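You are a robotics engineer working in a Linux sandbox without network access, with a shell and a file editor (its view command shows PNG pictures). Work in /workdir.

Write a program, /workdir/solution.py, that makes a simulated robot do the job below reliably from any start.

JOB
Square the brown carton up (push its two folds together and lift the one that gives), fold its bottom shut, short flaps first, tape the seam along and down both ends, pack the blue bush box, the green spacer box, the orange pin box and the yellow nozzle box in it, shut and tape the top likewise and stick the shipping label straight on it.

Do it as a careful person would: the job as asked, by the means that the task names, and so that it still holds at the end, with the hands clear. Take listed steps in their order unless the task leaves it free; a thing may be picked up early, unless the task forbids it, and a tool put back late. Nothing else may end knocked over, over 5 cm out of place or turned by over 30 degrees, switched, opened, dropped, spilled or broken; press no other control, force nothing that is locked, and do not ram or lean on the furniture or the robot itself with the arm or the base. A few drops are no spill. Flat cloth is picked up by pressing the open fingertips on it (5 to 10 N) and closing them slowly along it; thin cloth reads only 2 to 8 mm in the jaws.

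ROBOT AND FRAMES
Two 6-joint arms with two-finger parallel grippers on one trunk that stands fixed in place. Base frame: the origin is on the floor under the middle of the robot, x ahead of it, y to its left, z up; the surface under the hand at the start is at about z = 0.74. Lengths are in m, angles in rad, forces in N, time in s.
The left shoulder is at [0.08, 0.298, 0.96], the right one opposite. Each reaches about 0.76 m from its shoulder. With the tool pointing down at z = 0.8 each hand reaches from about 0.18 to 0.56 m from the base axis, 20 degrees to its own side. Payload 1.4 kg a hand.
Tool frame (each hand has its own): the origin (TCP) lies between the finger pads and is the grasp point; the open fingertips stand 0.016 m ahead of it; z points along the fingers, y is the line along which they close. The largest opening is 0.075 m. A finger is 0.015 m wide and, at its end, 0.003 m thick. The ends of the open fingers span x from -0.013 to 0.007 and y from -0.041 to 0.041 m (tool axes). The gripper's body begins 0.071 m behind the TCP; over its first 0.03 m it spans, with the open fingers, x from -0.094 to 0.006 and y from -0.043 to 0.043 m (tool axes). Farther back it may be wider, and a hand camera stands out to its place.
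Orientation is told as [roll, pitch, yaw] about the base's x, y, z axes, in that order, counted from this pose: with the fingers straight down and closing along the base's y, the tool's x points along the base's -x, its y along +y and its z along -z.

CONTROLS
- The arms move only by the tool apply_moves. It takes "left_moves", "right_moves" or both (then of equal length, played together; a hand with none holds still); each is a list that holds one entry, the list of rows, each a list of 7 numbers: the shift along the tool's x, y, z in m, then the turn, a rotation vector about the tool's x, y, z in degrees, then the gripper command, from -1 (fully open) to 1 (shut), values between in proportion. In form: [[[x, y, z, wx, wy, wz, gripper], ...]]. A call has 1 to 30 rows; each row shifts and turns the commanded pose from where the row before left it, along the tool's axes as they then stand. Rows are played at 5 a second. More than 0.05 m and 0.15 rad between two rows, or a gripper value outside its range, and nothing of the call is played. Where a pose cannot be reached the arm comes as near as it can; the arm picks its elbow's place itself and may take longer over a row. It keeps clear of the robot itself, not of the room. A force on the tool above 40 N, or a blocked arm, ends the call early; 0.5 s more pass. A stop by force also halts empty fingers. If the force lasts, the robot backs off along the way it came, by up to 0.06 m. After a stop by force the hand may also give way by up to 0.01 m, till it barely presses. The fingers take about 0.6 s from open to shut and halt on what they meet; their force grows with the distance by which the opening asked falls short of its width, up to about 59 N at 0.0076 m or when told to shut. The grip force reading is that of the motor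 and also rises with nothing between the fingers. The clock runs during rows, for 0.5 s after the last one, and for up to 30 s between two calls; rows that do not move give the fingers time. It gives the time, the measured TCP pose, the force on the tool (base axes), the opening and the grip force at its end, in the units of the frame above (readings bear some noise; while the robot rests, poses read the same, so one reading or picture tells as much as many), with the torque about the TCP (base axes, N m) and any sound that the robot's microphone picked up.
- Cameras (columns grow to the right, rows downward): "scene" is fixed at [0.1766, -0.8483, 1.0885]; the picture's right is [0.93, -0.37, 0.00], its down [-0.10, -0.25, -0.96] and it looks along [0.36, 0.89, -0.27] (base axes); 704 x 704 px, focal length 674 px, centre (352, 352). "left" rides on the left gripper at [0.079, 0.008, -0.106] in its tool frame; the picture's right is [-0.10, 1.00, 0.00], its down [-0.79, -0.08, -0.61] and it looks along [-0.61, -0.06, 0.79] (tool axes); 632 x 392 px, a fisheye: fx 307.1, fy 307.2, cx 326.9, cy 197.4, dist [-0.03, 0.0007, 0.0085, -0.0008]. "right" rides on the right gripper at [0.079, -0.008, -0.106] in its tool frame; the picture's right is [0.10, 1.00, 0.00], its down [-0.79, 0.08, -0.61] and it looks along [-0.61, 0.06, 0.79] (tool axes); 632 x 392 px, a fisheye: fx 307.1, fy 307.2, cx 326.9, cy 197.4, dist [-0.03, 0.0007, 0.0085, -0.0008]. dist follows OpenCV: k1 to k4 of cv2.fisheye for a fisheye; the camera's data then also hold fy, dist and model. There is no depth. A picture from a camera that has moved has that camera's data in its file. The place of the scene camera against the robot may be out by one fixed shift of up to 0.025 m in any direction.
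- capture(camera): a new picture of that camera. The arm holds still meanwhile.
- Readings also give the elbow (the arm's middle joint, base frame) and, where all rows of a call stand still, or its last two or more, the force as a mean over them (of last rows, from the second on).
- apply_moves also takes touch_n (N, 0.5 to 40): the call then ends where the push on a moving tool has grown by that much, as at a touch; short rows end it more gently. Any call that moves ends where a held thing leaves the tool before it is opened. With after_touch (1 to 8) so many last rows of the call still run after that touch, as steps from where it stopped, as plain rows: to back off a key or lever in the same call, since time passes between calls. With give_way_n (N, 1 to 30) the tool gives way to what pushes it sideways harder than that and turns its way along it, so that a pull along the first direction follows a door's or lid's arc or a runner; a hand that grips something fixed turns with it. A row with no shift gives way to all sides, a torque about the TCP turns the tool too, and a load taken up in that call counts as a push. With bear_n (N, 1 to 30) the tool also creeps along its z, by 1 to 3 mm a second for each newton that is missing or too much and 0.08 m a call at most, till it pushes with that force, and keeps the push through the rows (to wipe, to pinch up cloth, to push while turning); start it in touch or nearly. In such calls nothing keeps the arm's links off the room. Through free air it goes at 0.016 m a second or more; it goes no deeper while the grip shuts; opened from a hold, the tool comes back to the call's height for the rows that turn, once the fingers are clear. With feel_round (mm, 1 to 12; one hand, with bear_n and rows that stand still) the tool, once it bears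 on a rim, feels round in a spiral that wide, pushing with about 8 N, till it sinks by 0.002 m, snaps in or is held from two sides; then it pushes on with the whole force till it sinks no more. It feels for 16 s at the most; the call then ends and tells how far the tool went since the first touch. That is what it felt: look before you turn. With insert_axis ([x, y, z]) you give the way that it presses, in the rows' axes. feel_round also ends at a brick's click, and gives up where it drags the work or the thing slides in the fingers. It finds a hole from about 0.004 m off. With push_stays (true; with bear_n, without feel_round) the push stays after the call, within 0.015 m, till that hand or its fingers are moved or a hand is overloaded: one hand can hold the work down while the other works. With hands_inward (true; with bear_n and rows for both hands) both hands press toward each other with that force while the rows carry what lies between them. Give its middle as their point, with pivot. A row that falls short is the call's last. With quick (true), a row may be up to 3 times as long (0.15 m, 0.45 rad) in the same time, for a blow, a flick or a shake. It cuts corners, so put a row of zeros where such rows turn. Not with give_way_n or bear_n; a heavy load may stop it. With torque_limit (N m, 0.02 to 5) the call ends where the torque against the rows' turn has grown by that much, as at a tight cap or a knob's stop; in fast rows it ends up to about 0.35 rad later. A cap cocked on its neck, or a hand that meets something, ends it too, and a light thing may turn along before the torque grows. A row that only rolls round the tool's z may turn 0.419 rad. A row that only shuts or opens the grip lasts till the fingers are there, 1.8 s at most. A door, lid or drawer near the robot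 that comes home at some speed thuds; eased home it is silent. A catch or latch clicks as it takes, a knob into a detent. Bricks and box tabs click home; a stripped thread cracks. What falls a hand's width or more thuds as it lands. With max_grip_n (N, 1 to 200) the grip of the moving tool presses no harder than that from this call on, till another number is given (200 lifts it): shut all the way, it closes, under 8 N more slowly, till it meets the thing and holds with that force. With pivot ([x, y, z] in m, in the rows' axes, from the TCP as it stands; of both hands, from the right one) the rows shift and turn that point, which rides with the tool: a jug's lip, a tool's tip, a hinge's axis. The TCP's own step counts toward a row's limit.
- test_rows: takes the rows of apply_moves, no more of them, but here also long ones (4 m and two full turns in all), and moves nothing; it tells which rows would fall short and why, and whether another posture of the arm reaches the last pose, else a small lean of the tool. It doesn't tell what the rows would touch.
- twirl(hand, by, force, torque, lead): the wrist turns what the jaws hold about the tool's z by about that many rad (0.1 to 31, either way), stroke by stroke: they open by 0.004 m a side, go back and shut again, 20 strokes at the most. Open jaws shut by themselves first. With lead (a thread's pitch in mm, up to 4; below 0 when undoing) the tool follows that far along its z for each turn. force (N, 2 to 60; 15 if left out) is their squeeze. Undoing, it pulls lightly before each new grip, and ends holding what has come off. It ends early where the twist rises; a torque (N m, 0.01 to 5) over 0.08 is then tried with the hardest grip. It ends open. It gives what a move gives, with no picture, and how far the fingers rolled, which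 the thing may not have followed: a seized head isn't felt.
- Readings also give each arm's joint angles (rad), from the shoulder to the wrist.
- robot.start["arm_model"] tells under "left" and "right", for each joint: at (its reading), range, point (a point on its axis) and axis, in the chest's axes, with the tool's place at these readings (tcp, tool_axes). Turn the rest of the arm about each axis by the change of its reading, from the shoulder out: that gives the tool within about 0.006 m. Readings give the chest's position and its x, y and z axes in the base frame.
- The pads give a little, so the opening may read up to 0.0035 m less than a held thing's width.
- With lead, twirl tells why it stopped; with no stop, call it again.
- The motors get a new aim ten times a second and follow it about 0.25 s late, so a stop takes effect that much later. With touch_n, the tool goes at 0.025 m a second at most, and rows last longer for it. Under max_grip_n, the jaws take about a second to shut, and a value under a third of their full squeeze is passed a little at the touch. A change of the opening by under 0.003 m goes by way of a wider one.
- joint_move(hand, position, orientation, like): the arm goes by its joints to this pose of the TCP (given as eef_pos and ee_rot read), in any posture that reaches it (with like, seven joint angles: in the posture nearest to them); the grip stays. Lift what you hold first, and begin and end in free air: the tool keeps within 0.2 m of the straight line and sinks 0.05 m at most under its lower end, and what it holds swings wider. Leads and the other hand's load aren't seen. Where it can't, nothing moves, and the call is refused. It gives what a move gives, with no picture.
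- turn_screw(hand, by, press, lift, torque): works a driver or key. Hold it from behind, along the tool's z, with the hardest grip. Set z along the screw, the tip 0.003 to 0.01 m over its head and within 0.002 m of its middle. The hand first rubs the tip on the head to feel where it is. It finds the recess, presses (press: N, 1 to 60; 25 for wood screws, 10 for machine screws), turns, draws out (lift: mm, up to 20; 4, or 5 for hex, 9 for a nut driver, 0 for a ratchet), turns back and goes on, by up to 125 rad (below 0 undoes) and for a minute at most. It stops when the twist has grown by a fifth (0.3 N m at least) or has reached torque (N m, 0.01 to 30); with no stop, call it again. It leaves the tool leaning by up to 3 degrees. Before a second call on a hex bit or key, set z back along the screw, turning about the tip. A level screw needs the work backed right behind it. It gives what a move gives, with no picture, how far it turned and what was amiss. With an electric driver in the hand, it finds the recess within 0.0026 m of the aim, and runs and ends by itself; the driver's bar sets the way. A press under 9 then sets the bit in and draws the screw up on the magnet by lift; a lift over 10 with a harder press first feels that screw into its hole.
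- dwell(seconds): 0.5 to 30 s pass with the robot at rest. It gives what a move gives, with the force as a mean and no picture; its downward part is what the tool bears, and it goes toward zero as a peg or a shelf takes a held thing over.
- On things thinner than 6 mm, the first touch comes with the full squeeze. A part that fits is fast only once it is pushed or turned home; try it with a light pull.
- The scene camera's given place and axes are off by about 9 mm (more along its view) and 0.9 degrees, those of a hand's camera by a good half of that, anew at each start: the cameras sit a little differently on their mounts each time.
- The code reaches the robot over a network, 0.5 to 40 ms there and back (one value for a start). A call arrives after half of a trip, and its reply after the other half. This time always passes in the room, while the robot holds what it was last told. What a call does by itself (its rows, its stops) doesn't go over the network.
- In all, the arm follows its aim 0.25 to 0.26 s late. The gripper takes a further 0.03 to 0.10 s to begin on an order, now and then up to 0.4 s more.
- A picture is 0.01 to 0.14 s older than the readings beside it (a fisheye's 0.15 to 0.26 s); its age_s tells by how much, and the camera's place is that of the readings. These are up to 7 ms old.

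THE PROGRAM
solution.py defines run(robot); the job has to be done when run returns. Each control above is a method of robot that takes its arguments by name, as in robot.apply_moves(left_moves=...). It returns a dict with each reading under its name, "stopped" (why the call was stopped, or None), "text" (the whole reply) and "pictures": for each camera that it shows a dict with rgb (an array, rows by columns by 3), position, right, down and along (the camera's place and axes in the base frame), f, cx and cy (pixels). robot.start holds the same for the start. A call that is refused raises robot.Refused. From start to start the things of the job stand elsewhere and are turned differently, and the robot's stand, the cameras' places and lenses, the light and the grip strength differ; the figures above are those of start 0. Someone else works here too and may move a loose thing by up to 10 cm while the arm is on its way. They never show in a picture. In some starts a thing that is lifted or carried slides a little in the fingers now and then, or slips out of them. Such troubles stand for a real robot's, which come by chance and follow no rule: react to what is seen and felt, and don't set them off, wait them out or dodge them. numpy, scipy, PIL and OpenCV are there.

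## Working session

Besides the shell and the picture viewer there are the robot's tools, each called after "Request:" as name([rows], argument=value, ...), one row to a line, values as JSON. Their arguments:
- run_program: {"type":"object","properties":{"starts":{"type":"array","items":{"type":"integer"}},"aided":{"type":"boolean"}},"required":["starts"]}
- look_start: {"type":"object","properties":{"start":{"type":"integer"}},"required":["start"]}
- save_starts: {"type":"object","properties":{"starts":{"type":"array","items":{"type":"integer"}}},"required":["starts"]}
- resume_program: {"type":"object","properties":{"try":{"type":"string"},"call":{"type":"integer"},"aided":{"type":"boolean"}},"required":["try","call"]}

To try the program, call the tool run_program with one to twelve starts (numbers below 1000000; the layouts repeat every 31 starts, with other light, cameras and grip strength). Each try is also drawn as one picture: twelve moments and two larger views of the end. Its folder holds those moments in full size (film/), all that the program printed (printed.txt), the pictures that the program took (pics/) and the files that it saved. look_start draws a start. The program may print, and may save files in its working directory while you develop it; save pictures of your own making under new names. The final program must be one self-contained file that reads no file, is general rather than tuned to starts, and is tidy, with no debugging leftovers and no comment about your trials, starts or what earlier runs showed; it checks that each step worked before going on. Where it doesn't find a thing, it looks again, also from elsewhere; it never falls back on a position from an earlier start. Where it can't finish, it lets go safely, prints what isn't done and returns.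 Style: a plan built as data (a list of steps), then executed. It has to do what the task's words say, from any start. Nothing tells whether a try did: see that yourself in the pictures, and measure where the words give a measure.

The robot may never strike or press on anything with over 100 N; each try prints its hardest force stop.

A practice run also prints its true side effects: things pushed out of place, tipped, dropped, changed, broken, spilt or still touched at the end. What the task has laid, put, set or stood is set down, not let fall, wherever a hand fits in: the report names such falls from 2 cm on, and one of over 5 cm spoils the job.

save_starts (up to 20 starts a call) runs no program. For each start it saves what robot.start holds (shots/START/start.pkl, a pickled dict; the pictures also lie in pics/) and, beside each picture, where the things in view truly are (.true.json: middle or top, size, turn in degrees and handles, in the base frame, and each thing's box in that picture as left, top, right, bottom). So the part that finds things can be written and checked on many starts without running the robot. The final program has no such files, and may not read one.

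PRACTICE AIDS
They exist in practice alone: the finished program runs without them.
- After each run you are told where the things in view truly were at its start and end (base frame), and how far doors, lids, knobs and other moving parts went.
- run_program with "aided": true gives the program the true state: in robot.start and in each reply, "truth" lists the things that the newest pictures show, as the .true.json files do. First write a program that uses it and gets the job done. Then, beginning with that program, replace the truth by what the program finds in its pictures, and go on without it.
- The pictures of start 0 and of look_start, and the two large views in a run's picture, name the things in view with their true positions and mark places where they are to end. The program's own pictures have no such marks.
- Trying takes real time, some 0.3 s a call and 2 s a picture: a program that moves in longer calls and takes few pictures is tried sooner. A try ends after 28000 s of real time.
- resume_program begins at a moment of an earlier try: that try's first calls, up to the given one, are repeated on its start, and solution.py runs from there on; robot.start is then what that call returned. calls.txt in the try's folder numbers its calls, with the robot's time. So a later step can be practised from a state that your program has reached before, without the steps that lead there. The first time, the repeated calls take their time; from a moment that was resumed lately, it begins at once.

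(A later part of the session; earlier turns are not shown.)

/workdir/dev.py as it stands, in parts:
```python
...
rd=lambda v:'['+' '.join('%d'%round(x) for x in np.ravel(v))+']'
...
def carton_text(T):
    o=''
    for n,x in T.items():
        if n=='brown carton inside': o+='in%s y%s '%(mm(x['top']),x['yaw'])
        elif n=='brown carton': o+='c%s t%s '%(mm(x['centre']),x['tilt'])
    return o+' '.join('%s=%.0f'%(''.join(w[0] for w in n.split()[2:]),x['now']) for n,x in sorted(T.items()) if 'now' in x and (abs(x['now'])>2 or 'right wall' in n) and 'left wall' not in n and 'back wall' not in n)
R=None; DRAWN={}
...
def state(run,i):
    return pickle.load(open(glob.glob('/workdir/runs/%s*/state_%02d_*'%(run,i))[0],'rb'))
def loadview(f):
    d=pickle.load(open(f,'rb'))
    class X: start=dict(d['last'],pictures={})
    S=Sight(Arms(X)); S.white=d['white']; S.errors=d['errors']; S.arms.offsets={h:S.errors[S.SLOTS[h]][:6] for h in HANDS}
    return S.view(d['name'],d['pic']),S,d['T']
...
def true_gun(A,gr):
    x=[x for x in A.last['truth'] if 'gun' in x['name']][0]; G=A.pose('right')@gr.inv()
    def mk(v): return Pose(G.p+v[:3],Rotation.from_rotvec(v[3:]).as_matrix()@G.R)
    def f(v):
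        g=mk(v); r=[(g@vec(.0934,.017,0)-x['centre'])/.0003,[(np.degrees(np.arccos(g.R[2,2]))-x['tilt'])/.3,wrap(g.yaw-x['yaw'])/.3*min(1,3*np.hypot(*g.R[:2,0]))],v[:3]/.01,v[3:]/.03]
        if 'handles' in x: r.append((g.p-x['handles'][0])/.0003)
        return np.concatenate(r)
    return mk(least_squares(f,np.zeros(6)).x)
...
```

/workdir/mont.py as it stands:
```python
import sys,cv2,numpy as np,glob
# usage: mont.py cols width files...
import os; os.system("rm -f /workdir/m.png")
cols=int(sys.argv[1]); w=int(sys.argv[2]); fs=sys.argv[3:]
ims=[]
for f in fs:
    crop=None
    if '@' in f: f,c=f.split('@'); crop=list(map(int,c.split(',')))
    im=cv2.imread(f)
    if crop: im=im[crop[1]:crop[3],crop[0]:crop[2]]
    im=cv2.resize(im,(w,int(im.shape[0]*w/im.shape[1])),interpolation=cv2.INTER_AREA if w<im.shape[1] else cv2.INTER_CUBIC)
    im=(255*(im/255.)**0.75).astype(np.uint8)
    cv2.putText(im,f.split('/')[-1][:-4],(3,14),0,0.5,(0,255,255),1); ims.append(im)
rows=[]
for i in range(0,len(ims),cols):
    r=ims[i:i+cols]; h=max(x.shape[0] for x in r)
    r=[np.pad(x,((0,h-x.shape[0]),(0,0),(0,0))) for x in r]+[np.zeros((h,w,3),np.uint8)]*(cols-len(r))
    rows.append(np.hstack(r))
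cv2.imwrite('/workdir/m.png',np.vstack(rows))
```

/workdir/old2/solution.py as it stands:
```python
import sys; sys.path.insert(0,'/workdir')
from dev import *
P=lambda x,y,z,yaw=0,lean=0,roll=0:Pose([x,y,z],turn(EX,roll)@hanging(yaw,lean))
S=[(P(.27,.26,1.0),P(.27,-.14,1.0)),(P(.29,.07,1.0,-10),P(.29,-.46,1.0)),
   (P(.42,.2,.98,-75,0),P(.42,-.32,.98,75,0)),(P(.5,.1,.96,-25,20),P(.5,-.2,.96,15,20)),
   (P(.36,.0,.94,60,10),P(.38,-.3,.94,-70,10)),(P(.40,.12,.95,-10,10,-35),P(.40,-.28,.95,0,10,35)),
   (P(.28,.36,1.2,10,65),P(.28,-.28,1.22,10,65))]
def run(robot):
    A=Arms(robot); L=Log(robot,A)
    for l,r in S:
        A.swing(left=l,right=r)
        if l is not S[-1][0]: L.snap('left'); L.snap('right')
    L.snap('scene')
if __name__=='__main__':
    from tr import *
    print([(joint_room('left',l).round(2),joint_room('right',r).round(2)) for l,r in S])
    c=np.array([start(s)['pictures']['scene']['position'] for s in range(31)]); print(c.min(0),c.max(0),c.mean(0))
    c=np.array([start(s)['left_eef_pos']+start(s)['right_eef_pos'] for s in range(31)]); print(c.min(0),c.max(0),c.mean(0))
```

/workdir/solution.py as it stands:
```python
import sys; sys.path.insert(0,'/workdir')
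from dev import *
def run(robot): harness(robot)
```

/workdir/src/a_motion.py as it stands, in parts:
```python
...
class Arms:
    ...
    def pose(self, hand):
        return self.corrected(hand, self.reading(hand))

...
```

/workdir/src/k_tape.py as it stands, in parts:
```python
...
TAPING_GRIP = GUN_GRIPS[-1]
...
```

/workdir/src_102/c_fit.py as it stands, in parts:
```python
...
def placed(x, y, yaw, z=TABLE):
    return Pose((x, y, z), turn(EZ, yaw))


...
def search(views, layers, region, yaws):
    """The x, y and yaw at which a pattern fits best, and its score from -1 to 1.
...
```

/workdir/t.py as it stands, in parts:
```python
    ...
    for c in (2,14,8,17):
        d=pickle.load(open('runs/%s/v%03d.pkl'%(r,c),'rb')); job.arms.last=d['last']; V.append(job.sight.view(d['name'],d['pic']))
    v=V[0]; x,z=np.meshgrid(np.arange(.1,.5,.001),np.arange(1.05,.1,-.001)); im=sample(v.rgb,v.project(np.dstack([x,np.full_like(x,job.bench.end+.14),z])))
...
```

```bash
cd /workdir; cp -r src src_103; for s in 163 166 145 128 162 171; do echo $s; grep -B6 contrast runs/103_start$s/log.txt | grep -o "^#[0-9]* .*scene$\|.*contrast" | sed -E 's/ t.*scene//' | paste - - | cut -c1-130; done; sed -n 1,53p src/k_tape.py
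```

```text
163
#285	2.03 1.98 1.95 1.92 1.85 1.78 1.68 1.65 1.66 1.66 1.99 5.74 2.17 2.18 2.17 1.93 1.88 1.83 contrast
#595	1.01 0.98 0.98 0.98 0.97 0.99 0.96 0.98 0.96 0.97 0.99 2.03 0.95 1.85 1.87 1.63 1.51 1.45 contrast
#683	0.99 0.98 0.97 0.97 0.97 0.99 0.96 0.99 0.96 0.94 0.95 2.04 0.95 1.85 1.90 1.63 1.54 1.48 contrast
#771	0.99 0.99 0.97 0.96 0.98 0.98 0.99 0.99 0.97 0.97 0.98 2.03 1.79 1.89 1.88 1.60 1.53 1.44 contrast
#859	1.01 0.98 0.97 0.95 0.99 0.97 0.98 1.01 0.98 0.96 0.98 2.00 1.82 1.84 1.86 1.61 1.53 1.44 contrast
#947	1.00 0.98 0.98 0.94 1.00 0.98 0.99 0.99 0.98 0.96 0.98 2.02 1.79 1.84 1.87 1.62 1.51 1.48 contrast
166
#266	2.01 1.97 1.90 1.91 1.81 1.74 1.70 1.70 1.74 1.76 1.93 1.94 2.05 2.03 2.12 1.54 1.50 1.55 contrast
#560	2.03 1.89 0.95 0.95 0.95 0.98 0.98 0.95 0.97 0.96 0.97 2.05 1.75 1.94 2.03 1.50 1.45 1.41 contrast
#648	1.99 1.94 1.99 1.93 1.89 1.87 1.80 1.80 2.00 0.96 0.96 2.04 1.71 1.96 2.14 1.49 1.42 1.40 contrast
#736	2.04 1.92 1.93 1.92 1.90 1.85 1.77 1.81 1.98 0.98 0.95 2.07 1.78 1.94 2.06 1.50 1.42 1.41 contrast
#824	2.05 1.94 1.95 1.91 1.87 1.87 1.77 1.80 1.97 2.00 1.99 2.03 1.75 1.94 2.03 1.52 1.40 1.40 contrast
145
#287	2.17 2.09 2.08 2.13 2.08 2.10 2.06 2.06 2.09 2.08 2.04 0.13 1.86 1.89 1.86 1.58 1.49 1.45 contrast
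#375	2.15 2.12 2.10 2.12 2.11 2.10 2.06 2.05 2.07 2.07 2.04 2.08 1.96 1.86 1.79 1.56 1.48 1.45 contrast
#672	2.14 2.10 2.12 2.12 2.10 2.11 2.08 2.06 2.05 2.03 1.84 2.00 1.73 1.62 1.44 1.51 1.50 1.47 contrast
128
#297	2.03 1.98 1.95 1.91 1.87 2.04 1.98 1.98 1.97 1.97 2.07 2.06 1.92 1.95 2.05 1.95 1.89 1.83 contrast
#592	2.11 2.06 2.09 2.09 2.11 2.04 2.06 2.06 2.02 2.06 2.07 2.11 1.74 1.77 1.55 1.70 1.63 1.55 contrast
162
#295	2.04 1.99 2.00 1.96 1.89 1.83 1.75 1.70 1.69 1.65 1.67 2.02 1.92 1.98 1.98 1.83 1.80 1.69 contrast
#616	1.95 1.92 1.89 1.86 1.81 1.75 1.69 1.61 1.61 1.59 1.58 2.00 1.67 1.70 1.16 1.68 1.65 1.58 contrast
171
#298	1.99 1.93 1.87 1.81 1.74 1.70 1.65 1.65 1.69 1.73 1.84 2.56 1.97 1.99 1.91 2.02 1.93 1.82 contrast
#595	2.14 1.91 1.88 1.86 1.86 2.02 2.07 2.05 2.02 2.16 2.09 2.07 1.81 1.76 1.95 1.69 1.59 1.53 contrast


GUN_GRIPS = [Pose((along, 0, -0.008), hanging(yaw, lean)) for along, yaw, lean in (
    (0.035, 0, 30), (0.035, 0, 45), (0.035, 0, 10), (0, 0, 47), (-0.035, 0, 47), (0, 180, 12), (-0.035, 180, 28), (0.04, 180, -11))]
TAPING_GRIP = GUN_GRIPS[-1]
# Skew and roll with which the handle can be met; the closing fingers turn it into line.
GUN_TWISTS = sorted(product((0, -20, 20, -38, 38), (0, -15, 15, -28, 28)), key=lambda twist: np.hypot(twist[0], 1.5 * twist[1]))
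GUN_WEIGHT, GUN_MIDDLE = 5.0 * EZ, vec(0.1, 0.01, 0)
GUN_GAP = 0.07
# The gun is carried level as far as here, so that it does not swing out over the far part of the table.
GUN_STAGING = placed(0.5, -0.5, 150)
# What to look at, and from where, for a gun that has slipped out.
GUN_LOOKOUTS = (((0.58, -0.38), (0.4, -0.48, 1.02)), ((0.42, -0.48), (0.3, -0.5, 1.0)), ((0.6, -0.25), (0.5, -0.48, 0.98)))
GUN_BALLS = np.vstack([chain((-0.045, 0, 0, 0.016), (0.06, 0, 0, 0.016), 5),
                       [(*(HUB + turn(EZ, a) @ vec(0.033, 0, 0)), 0.026) for a in range(0, 360, 45)],
                       *(chain((0.185, 0, z, 0.013), (*ROLLER[:2], z, 0.013), 3) for z in (-0.013, 0.013))])
ROLLER_RADIUS = 0.012
FEELING = 2.5
END, TOP = HALF_LONG + ROLLER_RADIUS, 2 * BOARD + ROLLER_RADIUS

# The roller's way: along the seam, height, the gun's tilt, and its push along the seam and upward.
UP_FAR_END = ((END + 0.03, 0.03, 10, 0, 0), (END + 0.025, -0.041, 3, 0, 0), (END + 0.008, -0.041, 3, 0, 0),
              *((END, z, 3, -5, 0) for z in (-0.041, -0.041, -0.036, -0.025, -0.014, -0.003, 0.007)),
              (END + 0.005, 0.011, 3, 0, 0), (END, TOP + 0.015, 10, 0, 0))
FAR_HALF = ((0.119, TOP + 0.012, 15, 0, 0), *((u, TOP, 15, 0, -6) for u in (0.119, 0.115, *np.linspace(0.11, 0.03, 6))))
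NEAR_HALF = tuple((u, TOP, tilt, 0, -6) for u, tilt in np.linspace((0.015, 17), (-0.115, 45), 9))
DOWN_NEAR_END = ((-0.125, TOP + 0.012, 48, 0, 0), (-END - 0.028, TOP + 0.004, 52, 0, 0), (-END - 0.028, -0.014, 55, 0, 0),
                 (-END - 0.016, -0.016, 55, 0, 0), (-END, -0.016, 55, FEELING, 0),
                 *(dab for z in (-0.016, -0.011, -0.022, -0.031, -0.04) for dab in
                   ((-END - 0.005, z, 55, 0, 0), (-END, z, 55, 5, 0))))
TEAR_OFF = ((-END - 0.02, -0.05, 50, 0, 0), (-END - 0.05, -0.01, 20, 0, 0), (-END - 0.03, 0.09, 20, 0, 0))
SEAM = ([(vec(u, 0, 2 * BOARD), EZ) for u in np.linspace(-0.11, 0.11, 12)]
        + [(vec(end * HALF_LONG, 0, z), end * EX) for end in (-1, 1) for z in (-0.008, -0.023, -0.038)])


class Slipped(Exception):
    """The tape gun has left the fingers."""


def gun_frame(place, lift=0.0):
    return place.moved((GUN_HEIGHT + lift) * EZ)


def bearing_gun(gun, grip, push=(0, 0, 0)):
    """What to command so that the gun stands at its pose while its roller pushes."""
    return loaded("right", gun @ grip, GUN_WEIGHT + push, gun @ ROLLER, np.cross(gun.R @ (GUN_MIDDLE - ROLLER), GUN_WEIGHT))


def gun_on(carton, along, z, tilt):
    """The gun with its roller over the seam, the handle leading toward the near end by `tilt`."""
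    R = turn(EY, -tilt) @ np.column_stack([-EZ, EX, -EY])
    return carton @ Pose(vec(along, 0, z) - R @ ROLLER, R)
```

```bash
cd /workdir; python3 mont.py 3 632 runs/103_start163/o59[34]_* runs/103_start163/o946_* runs/103_start166/o55[89]_* runs/103_start145/o286_*; for s in 163 166 171; do echo; echo $s; awk '/== 14/,0' runs/103_start$s/log.txt | grep "roll_tape\|fit red" | head -45 | sed -E 's/^(#[0-9]+) t.*\|r (\[[^]]*\]) F(\[[^]]*\]).*(heard: (.*))$/\2\3\5/; s/^(#[0-9]+) t.*\|r (\[[^]]*\]) F(\[[^]]*\]).*/\2\3/' | tr '\n' ' ' | tr -s ' '; done
```

```text
163
 fit red [402 -600] [31.0] a0.88 n119 fit red [9 0] [0.725] a0.70 n71 [570 -189 1074][3 0 -3] [586 -196 1003][3 0 -3] [572 -190 1001][5 -1 -4] [561 -185 1000][5 0 -5]rip [558 -184 1001][7 -3 -4] [557 -183 1005][6 -2 -6] [557 -183 1017][5 -2 -6]rip [557 -183 1029][5 -1 -6] [556 -183 1039][4 -1 -6] [555 -182 1050][2 -2 -4]rip [568 -189 1055][-3 0 -5] [541 -176 1076][-1 -1 -5] fit red [2 0] [8.116] a0.55 n75 [511 -164 1074][4 0 -5] [507 -162 1058][0 0 2] [515 -162 1051][0 0 -2] [510 -159 1050][3 0 0] [496 -153 1051][6 -2 -1] [460 -134 1055][4 0 1] [448 -133 1056][3 -1 1] [437 -129 1056][3 0 0] [424 -123 1056][2 0 0] [405 -113 1055][3 0 0]snap [379 -102 1052][2 0 2] [354 -92 1049][1 0 2] [329 -80 1045][2 0 2] [305 -69 1040][-2 0 0] [277 -56 1035][1 1 4] [254 -44 1030][3 0 3] [228 -34 1024][2 1 3] [204 -22 1016][2 0 4] [187 -13 1030][1 -1 -4] [142 5 1014][1 -1 -2] [136 10 968][2 0 -2] [147 5 967][-2 1 -7] [163 2 967][-6 1 -6] [156 5 964][0 0 -1] [166 2 968][-7 0 -2] [161 4 971][1 2 -5] [169 4 973][-8 5 -4] [159 4 961][2 -1 -4] [169 2 963][-8 2 0]rip [161 8 950][1 -1 -2] 
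166
 fit red [373 -530] [34.0] a0.90 n121 fit red [5 0] [1.994] a0.66 n68 [576 -187 1077][4 -1 -2] [593 -195 1006][-5 1 -5] [577 -187 1002][5 -1 -5] [568 -182 1002][8 -3 -4]rip [563 -181 1003][9 -3 -5] [562 -182 1007][6 -1 -5] [561 -182 1019][1 -2 -5]rip [561 -182 1030][5 -1 -6]rip [561 -182 1042][4 -1 -6] [560 -180 1053][4 -1 -2]rip [574 -186 1058][0 0 -3] [548 -175 1079][3 -2 -4] fit red [2 0] [2.293] a0.69 n67 [514 -161 1076][5 0 -2] [512 -162 1061][-2 -1 1] [518 -161 1058][-3 2 -1] [513 -158 1057][5 1 0] [496 -153 1059][3 -1 1] [468 -140 1060][2 0 1] [456 -135 1060][3 0 3] [441 -129 1061][4 -1 1] [428 -122 1061][2 -1 2] [409 -115 1060][3 -1 2] [381 -103 1059][3 -1 0]snap [356 -93 1056][3 0 2] [332 -83 1053][2 0 2] [308 -72 1050][1 0 1] [283 -60 1045][-1 0 1] [258 -50 1039][0 0 2] [231 -40 1034][2 1 0]rip [210 -30 1026][-1 -2 3] [191 -21 1033][1 2 -4] [150 -4 1013][1 -1 -3] [143 -1 971][0 -1 0] [154 -6 969][0 -1 -1] [166 -10 974][-5 2 -4]rip [157 -8 971][0 0 -2] [165 -9 972][-6 0 -1] [159 -7 975][1 -1 -2] [167 -7 976][-9 0 0]rip [160 -7 963][0 3 -6] [168 -8 963][-7 2 -5]rip [160 -5 954][1 0 0] 
171
 fit red [417 -612] [37.0] a0.90 n117 fit red [11 0] [-4.865] a0.64 n67 [575 -193 1071][-5 1 -6] [590 -203 997][-3 0 -4] [577 -194 995][5 -1 -3] [568 -188 995][4 -2 -4]rip [565 -188 996][8 -3 -3] [565 -188 1001][4 -2 -5] [565 -188 1011][5 -2 -5]rip [564 -189 1022][1 -1 -8]rip [564 -190 1034][5 -1 -6] [562 -189 1046][2 -2 -3] [575 -192 1050][-7 1 -6] [548 -180 1072][3 0 -2] fit red [-1 0] [0.537] a0.80 n54 [516 -166 1066][4 0 -4] [513 -166 1051][-2 0 2]rip [518 -164 1050][-1 -1 3] [515 -164 1050][3 0 3] [496 -157 1051][4 0 1]rip [481 -147 1050][3 -1 3] [463 -140 1050][2 0 2]rip [448 -134 1051][2 0 1] [436 -130 1050][2 0 2]rip [415 -120 1049][3 0 2]rip [388 -106 1047][2 0 4]rip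 [363 -96 1044][1 -1 2] [337 -82 1041][3 -1 3]rip [311 -71 1037][0 -1 0]rip [285 -61 1031][2 1 3]rip [258 -49 1027][0 -1 4]rip [236 -37 1020][-1 0 3]rip [213 -26 1014][0 0 3] [194 -17 1030][1 -2 -3] [150 2 1013][0 0 -3] [144 6 970][1 0 -2] [155 0 967][0 2 -4] [172 -6 967][-3 2 -4] [166 -3 966][1 -2 -3] [171 -9 968][-5 2 -6]rip [165 -4 973][0 0 -7] [176 -5 974][-9 0 -1] [162 -4 961][0 0 -2] [175 -7 955][-8 2 -3]rip [163 -3 948][0 -1 -1] 
```

View /workdir/m.png

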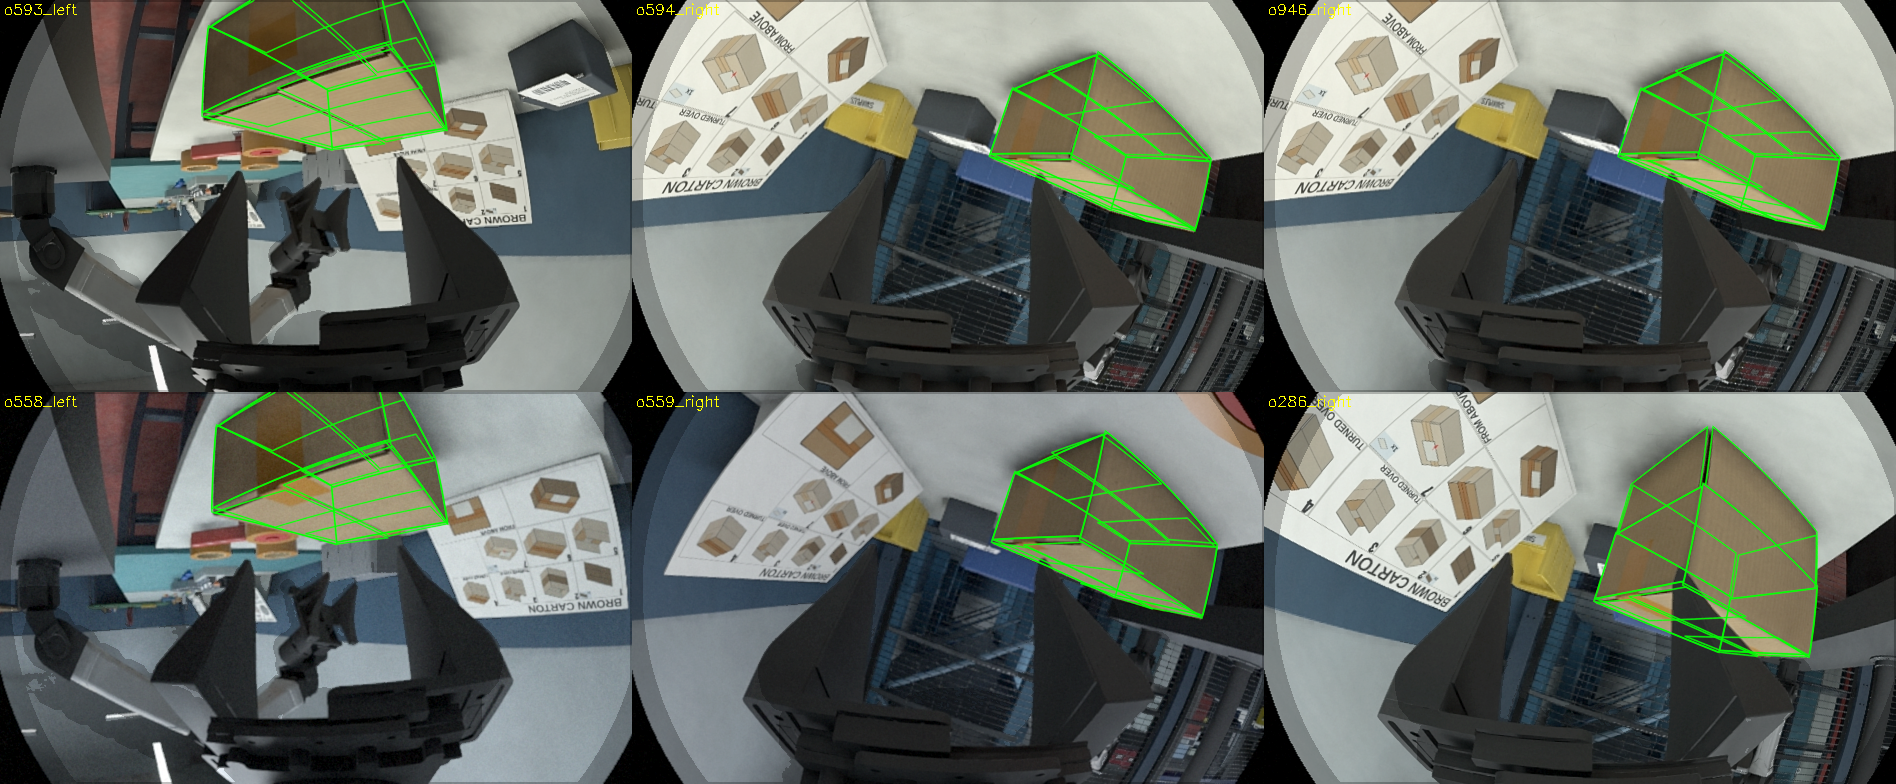

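```bash
cd /workdir; sed -n 231,240p src/k_tape.py; cat > gs.py <<'E'
import sys,re; sys.path.insert(0,'/workdir')
from dev import *
for d in sorted(sum([glob.glob('/workdir/runs/%s*'%a) for a in sys.argv[1:]],[])):
    L=open(d+'/log.txt').read().split('\n'); K=None; seen=0
    for i,l in enumerate(L):
        m=re.match(r'#(\d+) t\d+ lay_strip:\d+>seen_grip:\d+ (\w+)',l)
        if m and 'roll_tape' in L[i-1]:
            seen+=1
            if seen>3: continue
            v,S,T=loadview(d+'/v%03d.pkl'%int(m.group(1))); A=S.arms; A.last['truth']=list(T.values())
            c=T.get('brown carton'); rows=[x for x in L[i:i+24] if 'roll_tape' in x][:18]
            top=c['centre'][2]<.82; yaw=c['yaw']+180 if top else T['brown carton inside']['yaw'] if 'brown carton inside' in T else -28
            try: g=placed(0,0,yaw,.845 if top else .928).inv()@true_gun(A,TAPING_GRIP)
            except Exception as e: continue
            b=placed(0,0,yaw,.845 if top else .928).inv()@A.pose('right')@TAPING_GRIP.inv()
            f=lambda g:'z%.0f s%.1f h%.1f t%.1f'%(1000*(g@ROLLER)[2],np.degrees(np.arcsin(g.R[2,2])),np.degrees(np.arcsin(g.R[0,2])),np.degrees(np.arctan2(g.R[0,0],-g.R[2,0])))
            fz=[int(re.search(r'F\[\S+ \S+ (\S+)\]',x).group(1)) for x in rows[2:]]
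            print(d[14:].replace('start',''),'T' if top else 'B',f(g),'| bel',f(b),[x for x in L[i:i+4] if 'fit' in x][0][11:].split(' a')[0],'Fz%.1f'%np.mean(fz),''.join('s' if 'snap' in x else 'r' if 'rip' in x[-8:] else '.' for x in rows))
E
python3 gs.py 103_ 102_start12
```

```text
def seen_grip(job, grip):
    """How the gun truly sits in the fingers."""
    def slid(v):
        return Pose(R=turn(EY, v[2])) @ grip.inv() @ Pose((v[0], 0, v[1]))

    corners = gun_corners()
    shape = Shape(lambda v: slid(v) @ corners, GUN_PARTS, (0, 0, 0), (0.01, 0.001, 6), "right")
    job.sight.fit(job.sight.look("left", "scene"), [shape], (30, 15, 6, 3))
    return slid(shape.values).inv() if shape.agreement > 0.4 else grip

102_126 B z31 s-0.0 h-1.2 t8.4 | bel z30 s-0.1 h-0.6 t10.1 [0 0] [-0.156] Fz2.6 .....r.rrrr.rrrr.r
102_126 T z28 s0.8 h1.1 t8.9 | bel z26 s0.6 h1.0 t10.2 [0 0] [-0.082] Fz1.8 ....r.r.rrrr.rrr.r
102_127 B z25 s-3.2 h2.2 t9.9 | bel z33 s-2.3 h2.3 t10.0 [4 0] [-1.392] Fz2.0 .r...r..rrr.rrrr.r
102_127 T z27 s-0.8 h0.6 t9.9 | bel z30 s2.0 h0.8 t10.0 [0 0] [0.546] Fz1.3 .....r..rrr.rrrrr.
102_128 B z31 s-1.1 h2.7 t10.1 | bel z35 s0.3 h1.4 t10.2 [-1 0] [0.727] Fz2.7 .r...r.r.r.rrrrr.r
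102_129 B z30 s-0.2 h1.0 t9.7 | bel z31 s-0.1 h-0.2 t10.1 [1 0] [0.389] Fz2.6 .....r.r.rr.rrrr.r
102_129 T z27 s-0.3 h0.8 t9.6 | bel z31 s-0.5 h0.3 t9.7 [2 0] [0.652] Fz2.1 .r..r..rrrrr.rrr.r
103_128 B z31 s-1.7 h-0.9 t9.6 | bel z34 s-0.7 h1.2 t10.0 [1 0] [0.744] Fz2.8 .....r.rrr.rrrrr.r
103_128 T z30 s0.2 h-0.5 t10.1 | bel z36 s1.6 h0.1 t10.2 [0 0] [0.747] Fz2.4 ....r.r.rrrr.rrrr.
103_137 B z31 s-0.9 h1.0 t10.1 | bel z34 s-1.1 h1.2 t10.0 [0 0] [0.777] Fz2.4 .r...r.rrrr.rrrr.r
103_137 T z29 s-1.7 h-0.2 t10.1 | bel z31 s4.4 h-0.9 t10.0 [1 0] [0.929] Fz1.8 .r...rr.rr.rrrr.rr
103_145 B z29 s-2.0 h1.1 t9.4 | bel z34 s-2.0 h2.2 t10.1 [0 0] [-0.671] Fz2.2 .r..rr..rrrrr.rrr.
103_145 B z29 s-1.2 h0.8 t10.0 | bel z37 s-0.9 h2.2 t10.2 [0 0] [0.62] Fz2.6 .r..r.r.rrrrr.rrr.
103_145 T z29 s-3.0 h0.5 t9.4 | bel z37 s1.4 h1.2 t10.1 [0 0] [-0.291] Fz1.8 .r..r..r.rrrr.rrr.
103_155 B z29 s0.0 h2.2 t9.6 | bel z30 s-0.1 h2.3 t10.1 [0 0] [2.379] Fz2.2 .r...r.rrrr.rrrrr.
103_155 T z28 s1.8 h2.3 t9.9 | bel z29 s1.6 h2.0 t10.1 [0 0] [0.986] Fz2.9 .r..r.r.rrrr.rrrr.
103_162 B z29 s2.2 h0.8 t9.9 | bel z32 s2.4 h0.5 t10.2 [2 0] [2.14] Fz1.9 .....rr.rr.rrr.rrr
103_162 T z28 s0.1 h-1.6 t9.9 | bel z32 s0.4 h-2.1 t10.1 [0 0] [0.432] Fz1.7 .....rr.rr.rrr.rrr
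103_163 B z30 s-2.2 h0.9 t10.2 | bel z37 s-2.5 h0.0 t10.0 [1 0] [0.158] Fz1.4 .r...rr.rr.rrrr.rr
103_163 T z28 s-2.1 h-0.6 t9.8 | bel z36 s-1.2 h0.6 t9.9 [2 0] [8.116] Fz1.2 .........s........
103_163 T z31 s-2.2 h1.0 t10.1 | bel z42 s-0.8 h0.3 t10.0 [1 0] [5.28] Fz1.2 ..........s.......
103_164 B z30 s0.8 h0.5 t9.4 | bel z32 s0.4 h-0.4 t10.3 [2 0] [0.391] Fz2.4 .r...r.rrr.rrr.rrr
103_164 T z27 s0.9 h0.0 t9.1 | bel z29 s0.8 h-1.7 t10.0 [2 0] [2.181] Fz2.2 .....r.rrrr.rrr.rr
103_165 B z28 s0.2 h-0.7 t9.3 | bel z31 s0.6 h0.2 t9.9 [1 0] [1.41] Fz2.9 .r...r.rrr.rrr.rrr
103_165 T z29 s-0.8 h0.8 t9.4 | bel z33 s-0.5 h-0.5 t10.1 [1 0] [0.188] Fz2.6 .r..r.r.rrrr.rrr.r
103_166 B z29 s0.3 h-0.0 t10.1 | bel z32 s0.3 h-0.6 t10.1 [2 0] [1.216] Fz3.3 .r...r.rr.rrrr.rrr
103_166 T z28 s-2.4 h0.9 t10.0 | bel z33 s-2.3 h0.6 t10.0 [2 0] [2.293] Fz1.2 ..........s.....r.
103_166 T z28 s-1.1 h1.3 t9.7 | bel z33 s-1.2 h0.4 t10.1 [1 0] [1.735] Fz1.1 .......s.rr.rrr.rr
103_167 B z30 s1.1 h-1.2 t9.2 | bel z34 s0.8 h-2.2 t10.1 [-1 0] [-0.937] Fz3.1 .r...r.rrr.rrr.rrr
103_167 T z27 s1.8 h0.6 t9.3 | bel z32 s1.5 h-1.0 t10.0 [1 0] [1.433] Fz2.0 .....r.rrrr.rrr.rr
103_171 B z31 s-1.1 h0.2 t9.8 | bel z32 s0.2 h1.3 t10.1 [0 0] [2.628] Fz2.6 .r...r.r.rr.rrrr.r
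103_171 T z29 s0.3 h-0.5 t9.6 | bel z39 s4.4 h0.8 t10.3 [-1 0] [0.537] Fz2.4 .r..r.r.rrr.rrrrr.
103_172 B z31 s-0.2 h1.9 t10.1 | bel z34 s0.8 h1.6 t10.4 [1 0] [0.841] Fz2.8 .....r.r.r.rrrr.rr
103_172 T z29 s-0.2 h0.7 t10.1 | bel z32 s0.8 h-0.0 t10.2 [1 0] [1.724] Fz2.4 ....r.rrrrr.rrrr.r
```

```bash
cd /workdir; cat > gs2.py <<'E'
import sys,re; sys.path.insert(0,'/workdir')
from dev import *
for d in sorted(sum([glob.glob('/workdir/runs/%s*'%a) for a in sys.argv[1:]],[])):
    L=open(d+'/log.txt').read().split('\n'); seen=0
    for i,l in enumerate(L):
        m=re.match(r'#(\d+) t\d+ lay_strip:\d+>seen_grip:\d+ (\w+)',l)
        if m and 'roll_tape' in L[i-1]:
            v,S,T=loadview(d+'/v%03d.pkl'%int(m.group(1))); A=S.arms; A.last['truth']=list(T.values())
            c=T.get('brown carton'); rows=[x for x in L[i:i+24] if 'roll_tape' in x][:18]
            top=c['centre'][2]<.82; yaw=c['yaw']+180 if top else T['brown carton inside']['yaw'] if 'brown carton inside' in T else -28
            K=placed(*c['centre'][:2],yaw,.845 if top else .928)
            try: g=K.inv()@true_gun(A,TAPING_GRIP)
            except Exception as e: continue
            b=K.inv()@A.pose('right')@TAPING_GRIP.inv()
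            P=np.array([[float(y) for y in re.search(r'\|r \[(.*?)\]',x).group(1).split()] for x in rows])@K.R
            fz=[int(re.search(r'F\[\S+ \S+ (\S+)\]',x).group(1)) for x in rows[2:]]
            print(d[14:].replace('start',''),'T' if top else 'B','u %.0f bel %.0f'%(1000*(g@ROLLER)[0],1000*(b@ROLLER)[0]),[x for x in L[i:i+4] if 'fit' in x][0].split('[')[2][:4],rd(np.diff(P[:7,0])),rd(P[1:6,2]-P[6,2]),'F%.1f'%np.mean(fz),''.join('s' if 'snap' in x else 'r' if 'rip' in x[-8:] else '.' for x in rows[:12]))
E
python3 gs2.py 103_
```

```text
103_128 B u 139 bel 141 0.74 [-1 4 -4 -18 -23 -17] [2 0 0 1 0] F2.8 .....r.rrr.r
103_128 T u 134 bel 136 0.74 [-4 5 -5 -19 -20 -19] [2 1 2 1 0] F2.4 ....r.r.rrrr
103_137 B u 136 bel 137 0.77 [-1 3 -4 -20 -20 -18] [1 0 0 0 -1] F2.4 .r...r.rrrr.
103_137 T u 139 bel 140 0.92 [-1 5 -4 -19 -48 -3] [1 -3 -8 -5 0] F1.8 .r...rr.rr.r
103_145 B u 129 bel 133 -0.6 [-1 2 -4 -19 -20 -19] [2 2 2 1 1] F2.2 .r..rr..rrrr
103_145 B u 132 bel 133 0.62 [0 3 -4 -19 -21 -19] [2 1 1 0 0] F2.6 .r..r.r.rrrr
103_145 T u 134 bel 138 -0.2 [-2 0 -3 -19 -19 -17] [2 1 1 1 1] F1.8 .r..r..r.rrr
103_155 B u 137 bel 138 2.37 [-4 3 -2 -17 -21 -17] [1 0 0 1 0] F2.2 .r...r.rrrr.
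103_155 T u 133 bel 134 0.98 [-1 1 -4 -22 -19 -17] [1 0 0 0 0] F2.9 .r..r.r.rrrr
103_162 B u 135 bel 137 2.14 [-2 1 3 -17 -47 -9] [0 -1 -6 -6 -1] F1.9 .....rr.rr.r
103_162 T u 138 bel 138 0.43 [-1 5 -2 -17 -46 -8] [0 -3 -7 -6 -1] F1.7 .....rr.rr.r
103_163 B u 142 bel 141 0.15 [0 5 -4 -19 -46 -9] [2 -5 -10 -8 -1] F1.4 .r...rr.rr.r
103_163 T u 135 bel 135 8.11 [-4 7 -6 -15 -41 -11] [2 -5 -6 -5 -1] F1.2 .........s..
103_163 T u 137 bel 136 5.28 [-6 7 -3 -19 -38 -9] [2 -3 -6 -4 0] F1.2 ..........s.
103_163 T u 138 bel 137 3.99 [-3 4 -5 -20 -30 -12] [2 -2 -4 -1 0] F2.0 .........s..
103_163 T u 138 bel 139 2.15 [-3 6 -5 -17 -35 -10] [1 -3 -4 -2 0] F1.2 ..........s.
103_163 T u 136 bel 136 3.68 [-3 4 -5 -18 -25 -16] [1 -1 -2 -1 0] F1.6 ..........s.
103_164 B u 139 bel 139 0.39 [-1 2 -4 -19 -21 -19] [0 -1 -1 0 0] F2.4 .r...r.rrr.r
103_164 T u 134 bel 134 2.18 [-2 2 -3 -17 -24 -16] [0 -1 0 0 0] F2.2 .....r.rrrr.
103_165 B u 138 bel 145 1.41 [-1 0 -4 -18 -22 -18] [0 0 0 0 0] F2.9 .r...r.rrr.r
103_165 T u 131 bel 139 0.18 [0 2 -3 -17 -23 -20] [1 0 0 0 0] F2.6 .r..r.r.rrrr
103_166 B u 141 bel 140 1.21 [-1 0 -4 -17 -23 -17] [0 -1 0 -1 0] F3.3 .r...r.rr.rr
103_166 T u 138 bel 136 2.29 [-1 5 -6 -18 -31 -13] [1 -2 -3 -1 0] F1.2 ..........s.
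103_166 T u 135 bel 135 1.73 [-1 2 -1 -19 -46 -4] [0 -1 -7 -4 0] F1.1 .......s.rr.
103_166 T u 134 bel 132 1.86 [-4 4 0 -19 -44 -8] [0 -1 -7 -4 0] F1.4 .......s.rr.
103_166 T u 138 bel 135 -1.2 [-3 1 2 -18 -44 -11] [0 0 -6 -5 0] F1.8 .....rr.rr.r
103_167 B u 137 bel 142 -0.9 [-2 1 -4 -16 -20 -20] [-1 -1 0 0 0] F3.1 .r...r.rrr.r
103_167 T u 132 bel 136 1.43 [1 0 -4 -18 -22 -18] [0 -1 0 -1 0] F2.0 .....r.rrrr.
103_171 B u 138 bel 140 2.62 [-4 6 -4 -18 -25 -15] [1 -1 -1 0 0] F2.6 .r...r.r.rr.
103_171 T u 133 bel 136 0.53 [-3 4 -3 -20 -18 -19] [1 0 0 1 0] F2.4 .r..r.r.rrr.
103_172 B u 139 bel 141 0.84 [0 1 -1 -19 -23 -17] [1 1 1 1 0] F2.8 .....r.r.r.r
103_172 T u 134 bel 136 1.72 [-2 2 -5 -16 -21 -19] [2 1 1 1 0] F2.4 ....r.rrrrr.
```

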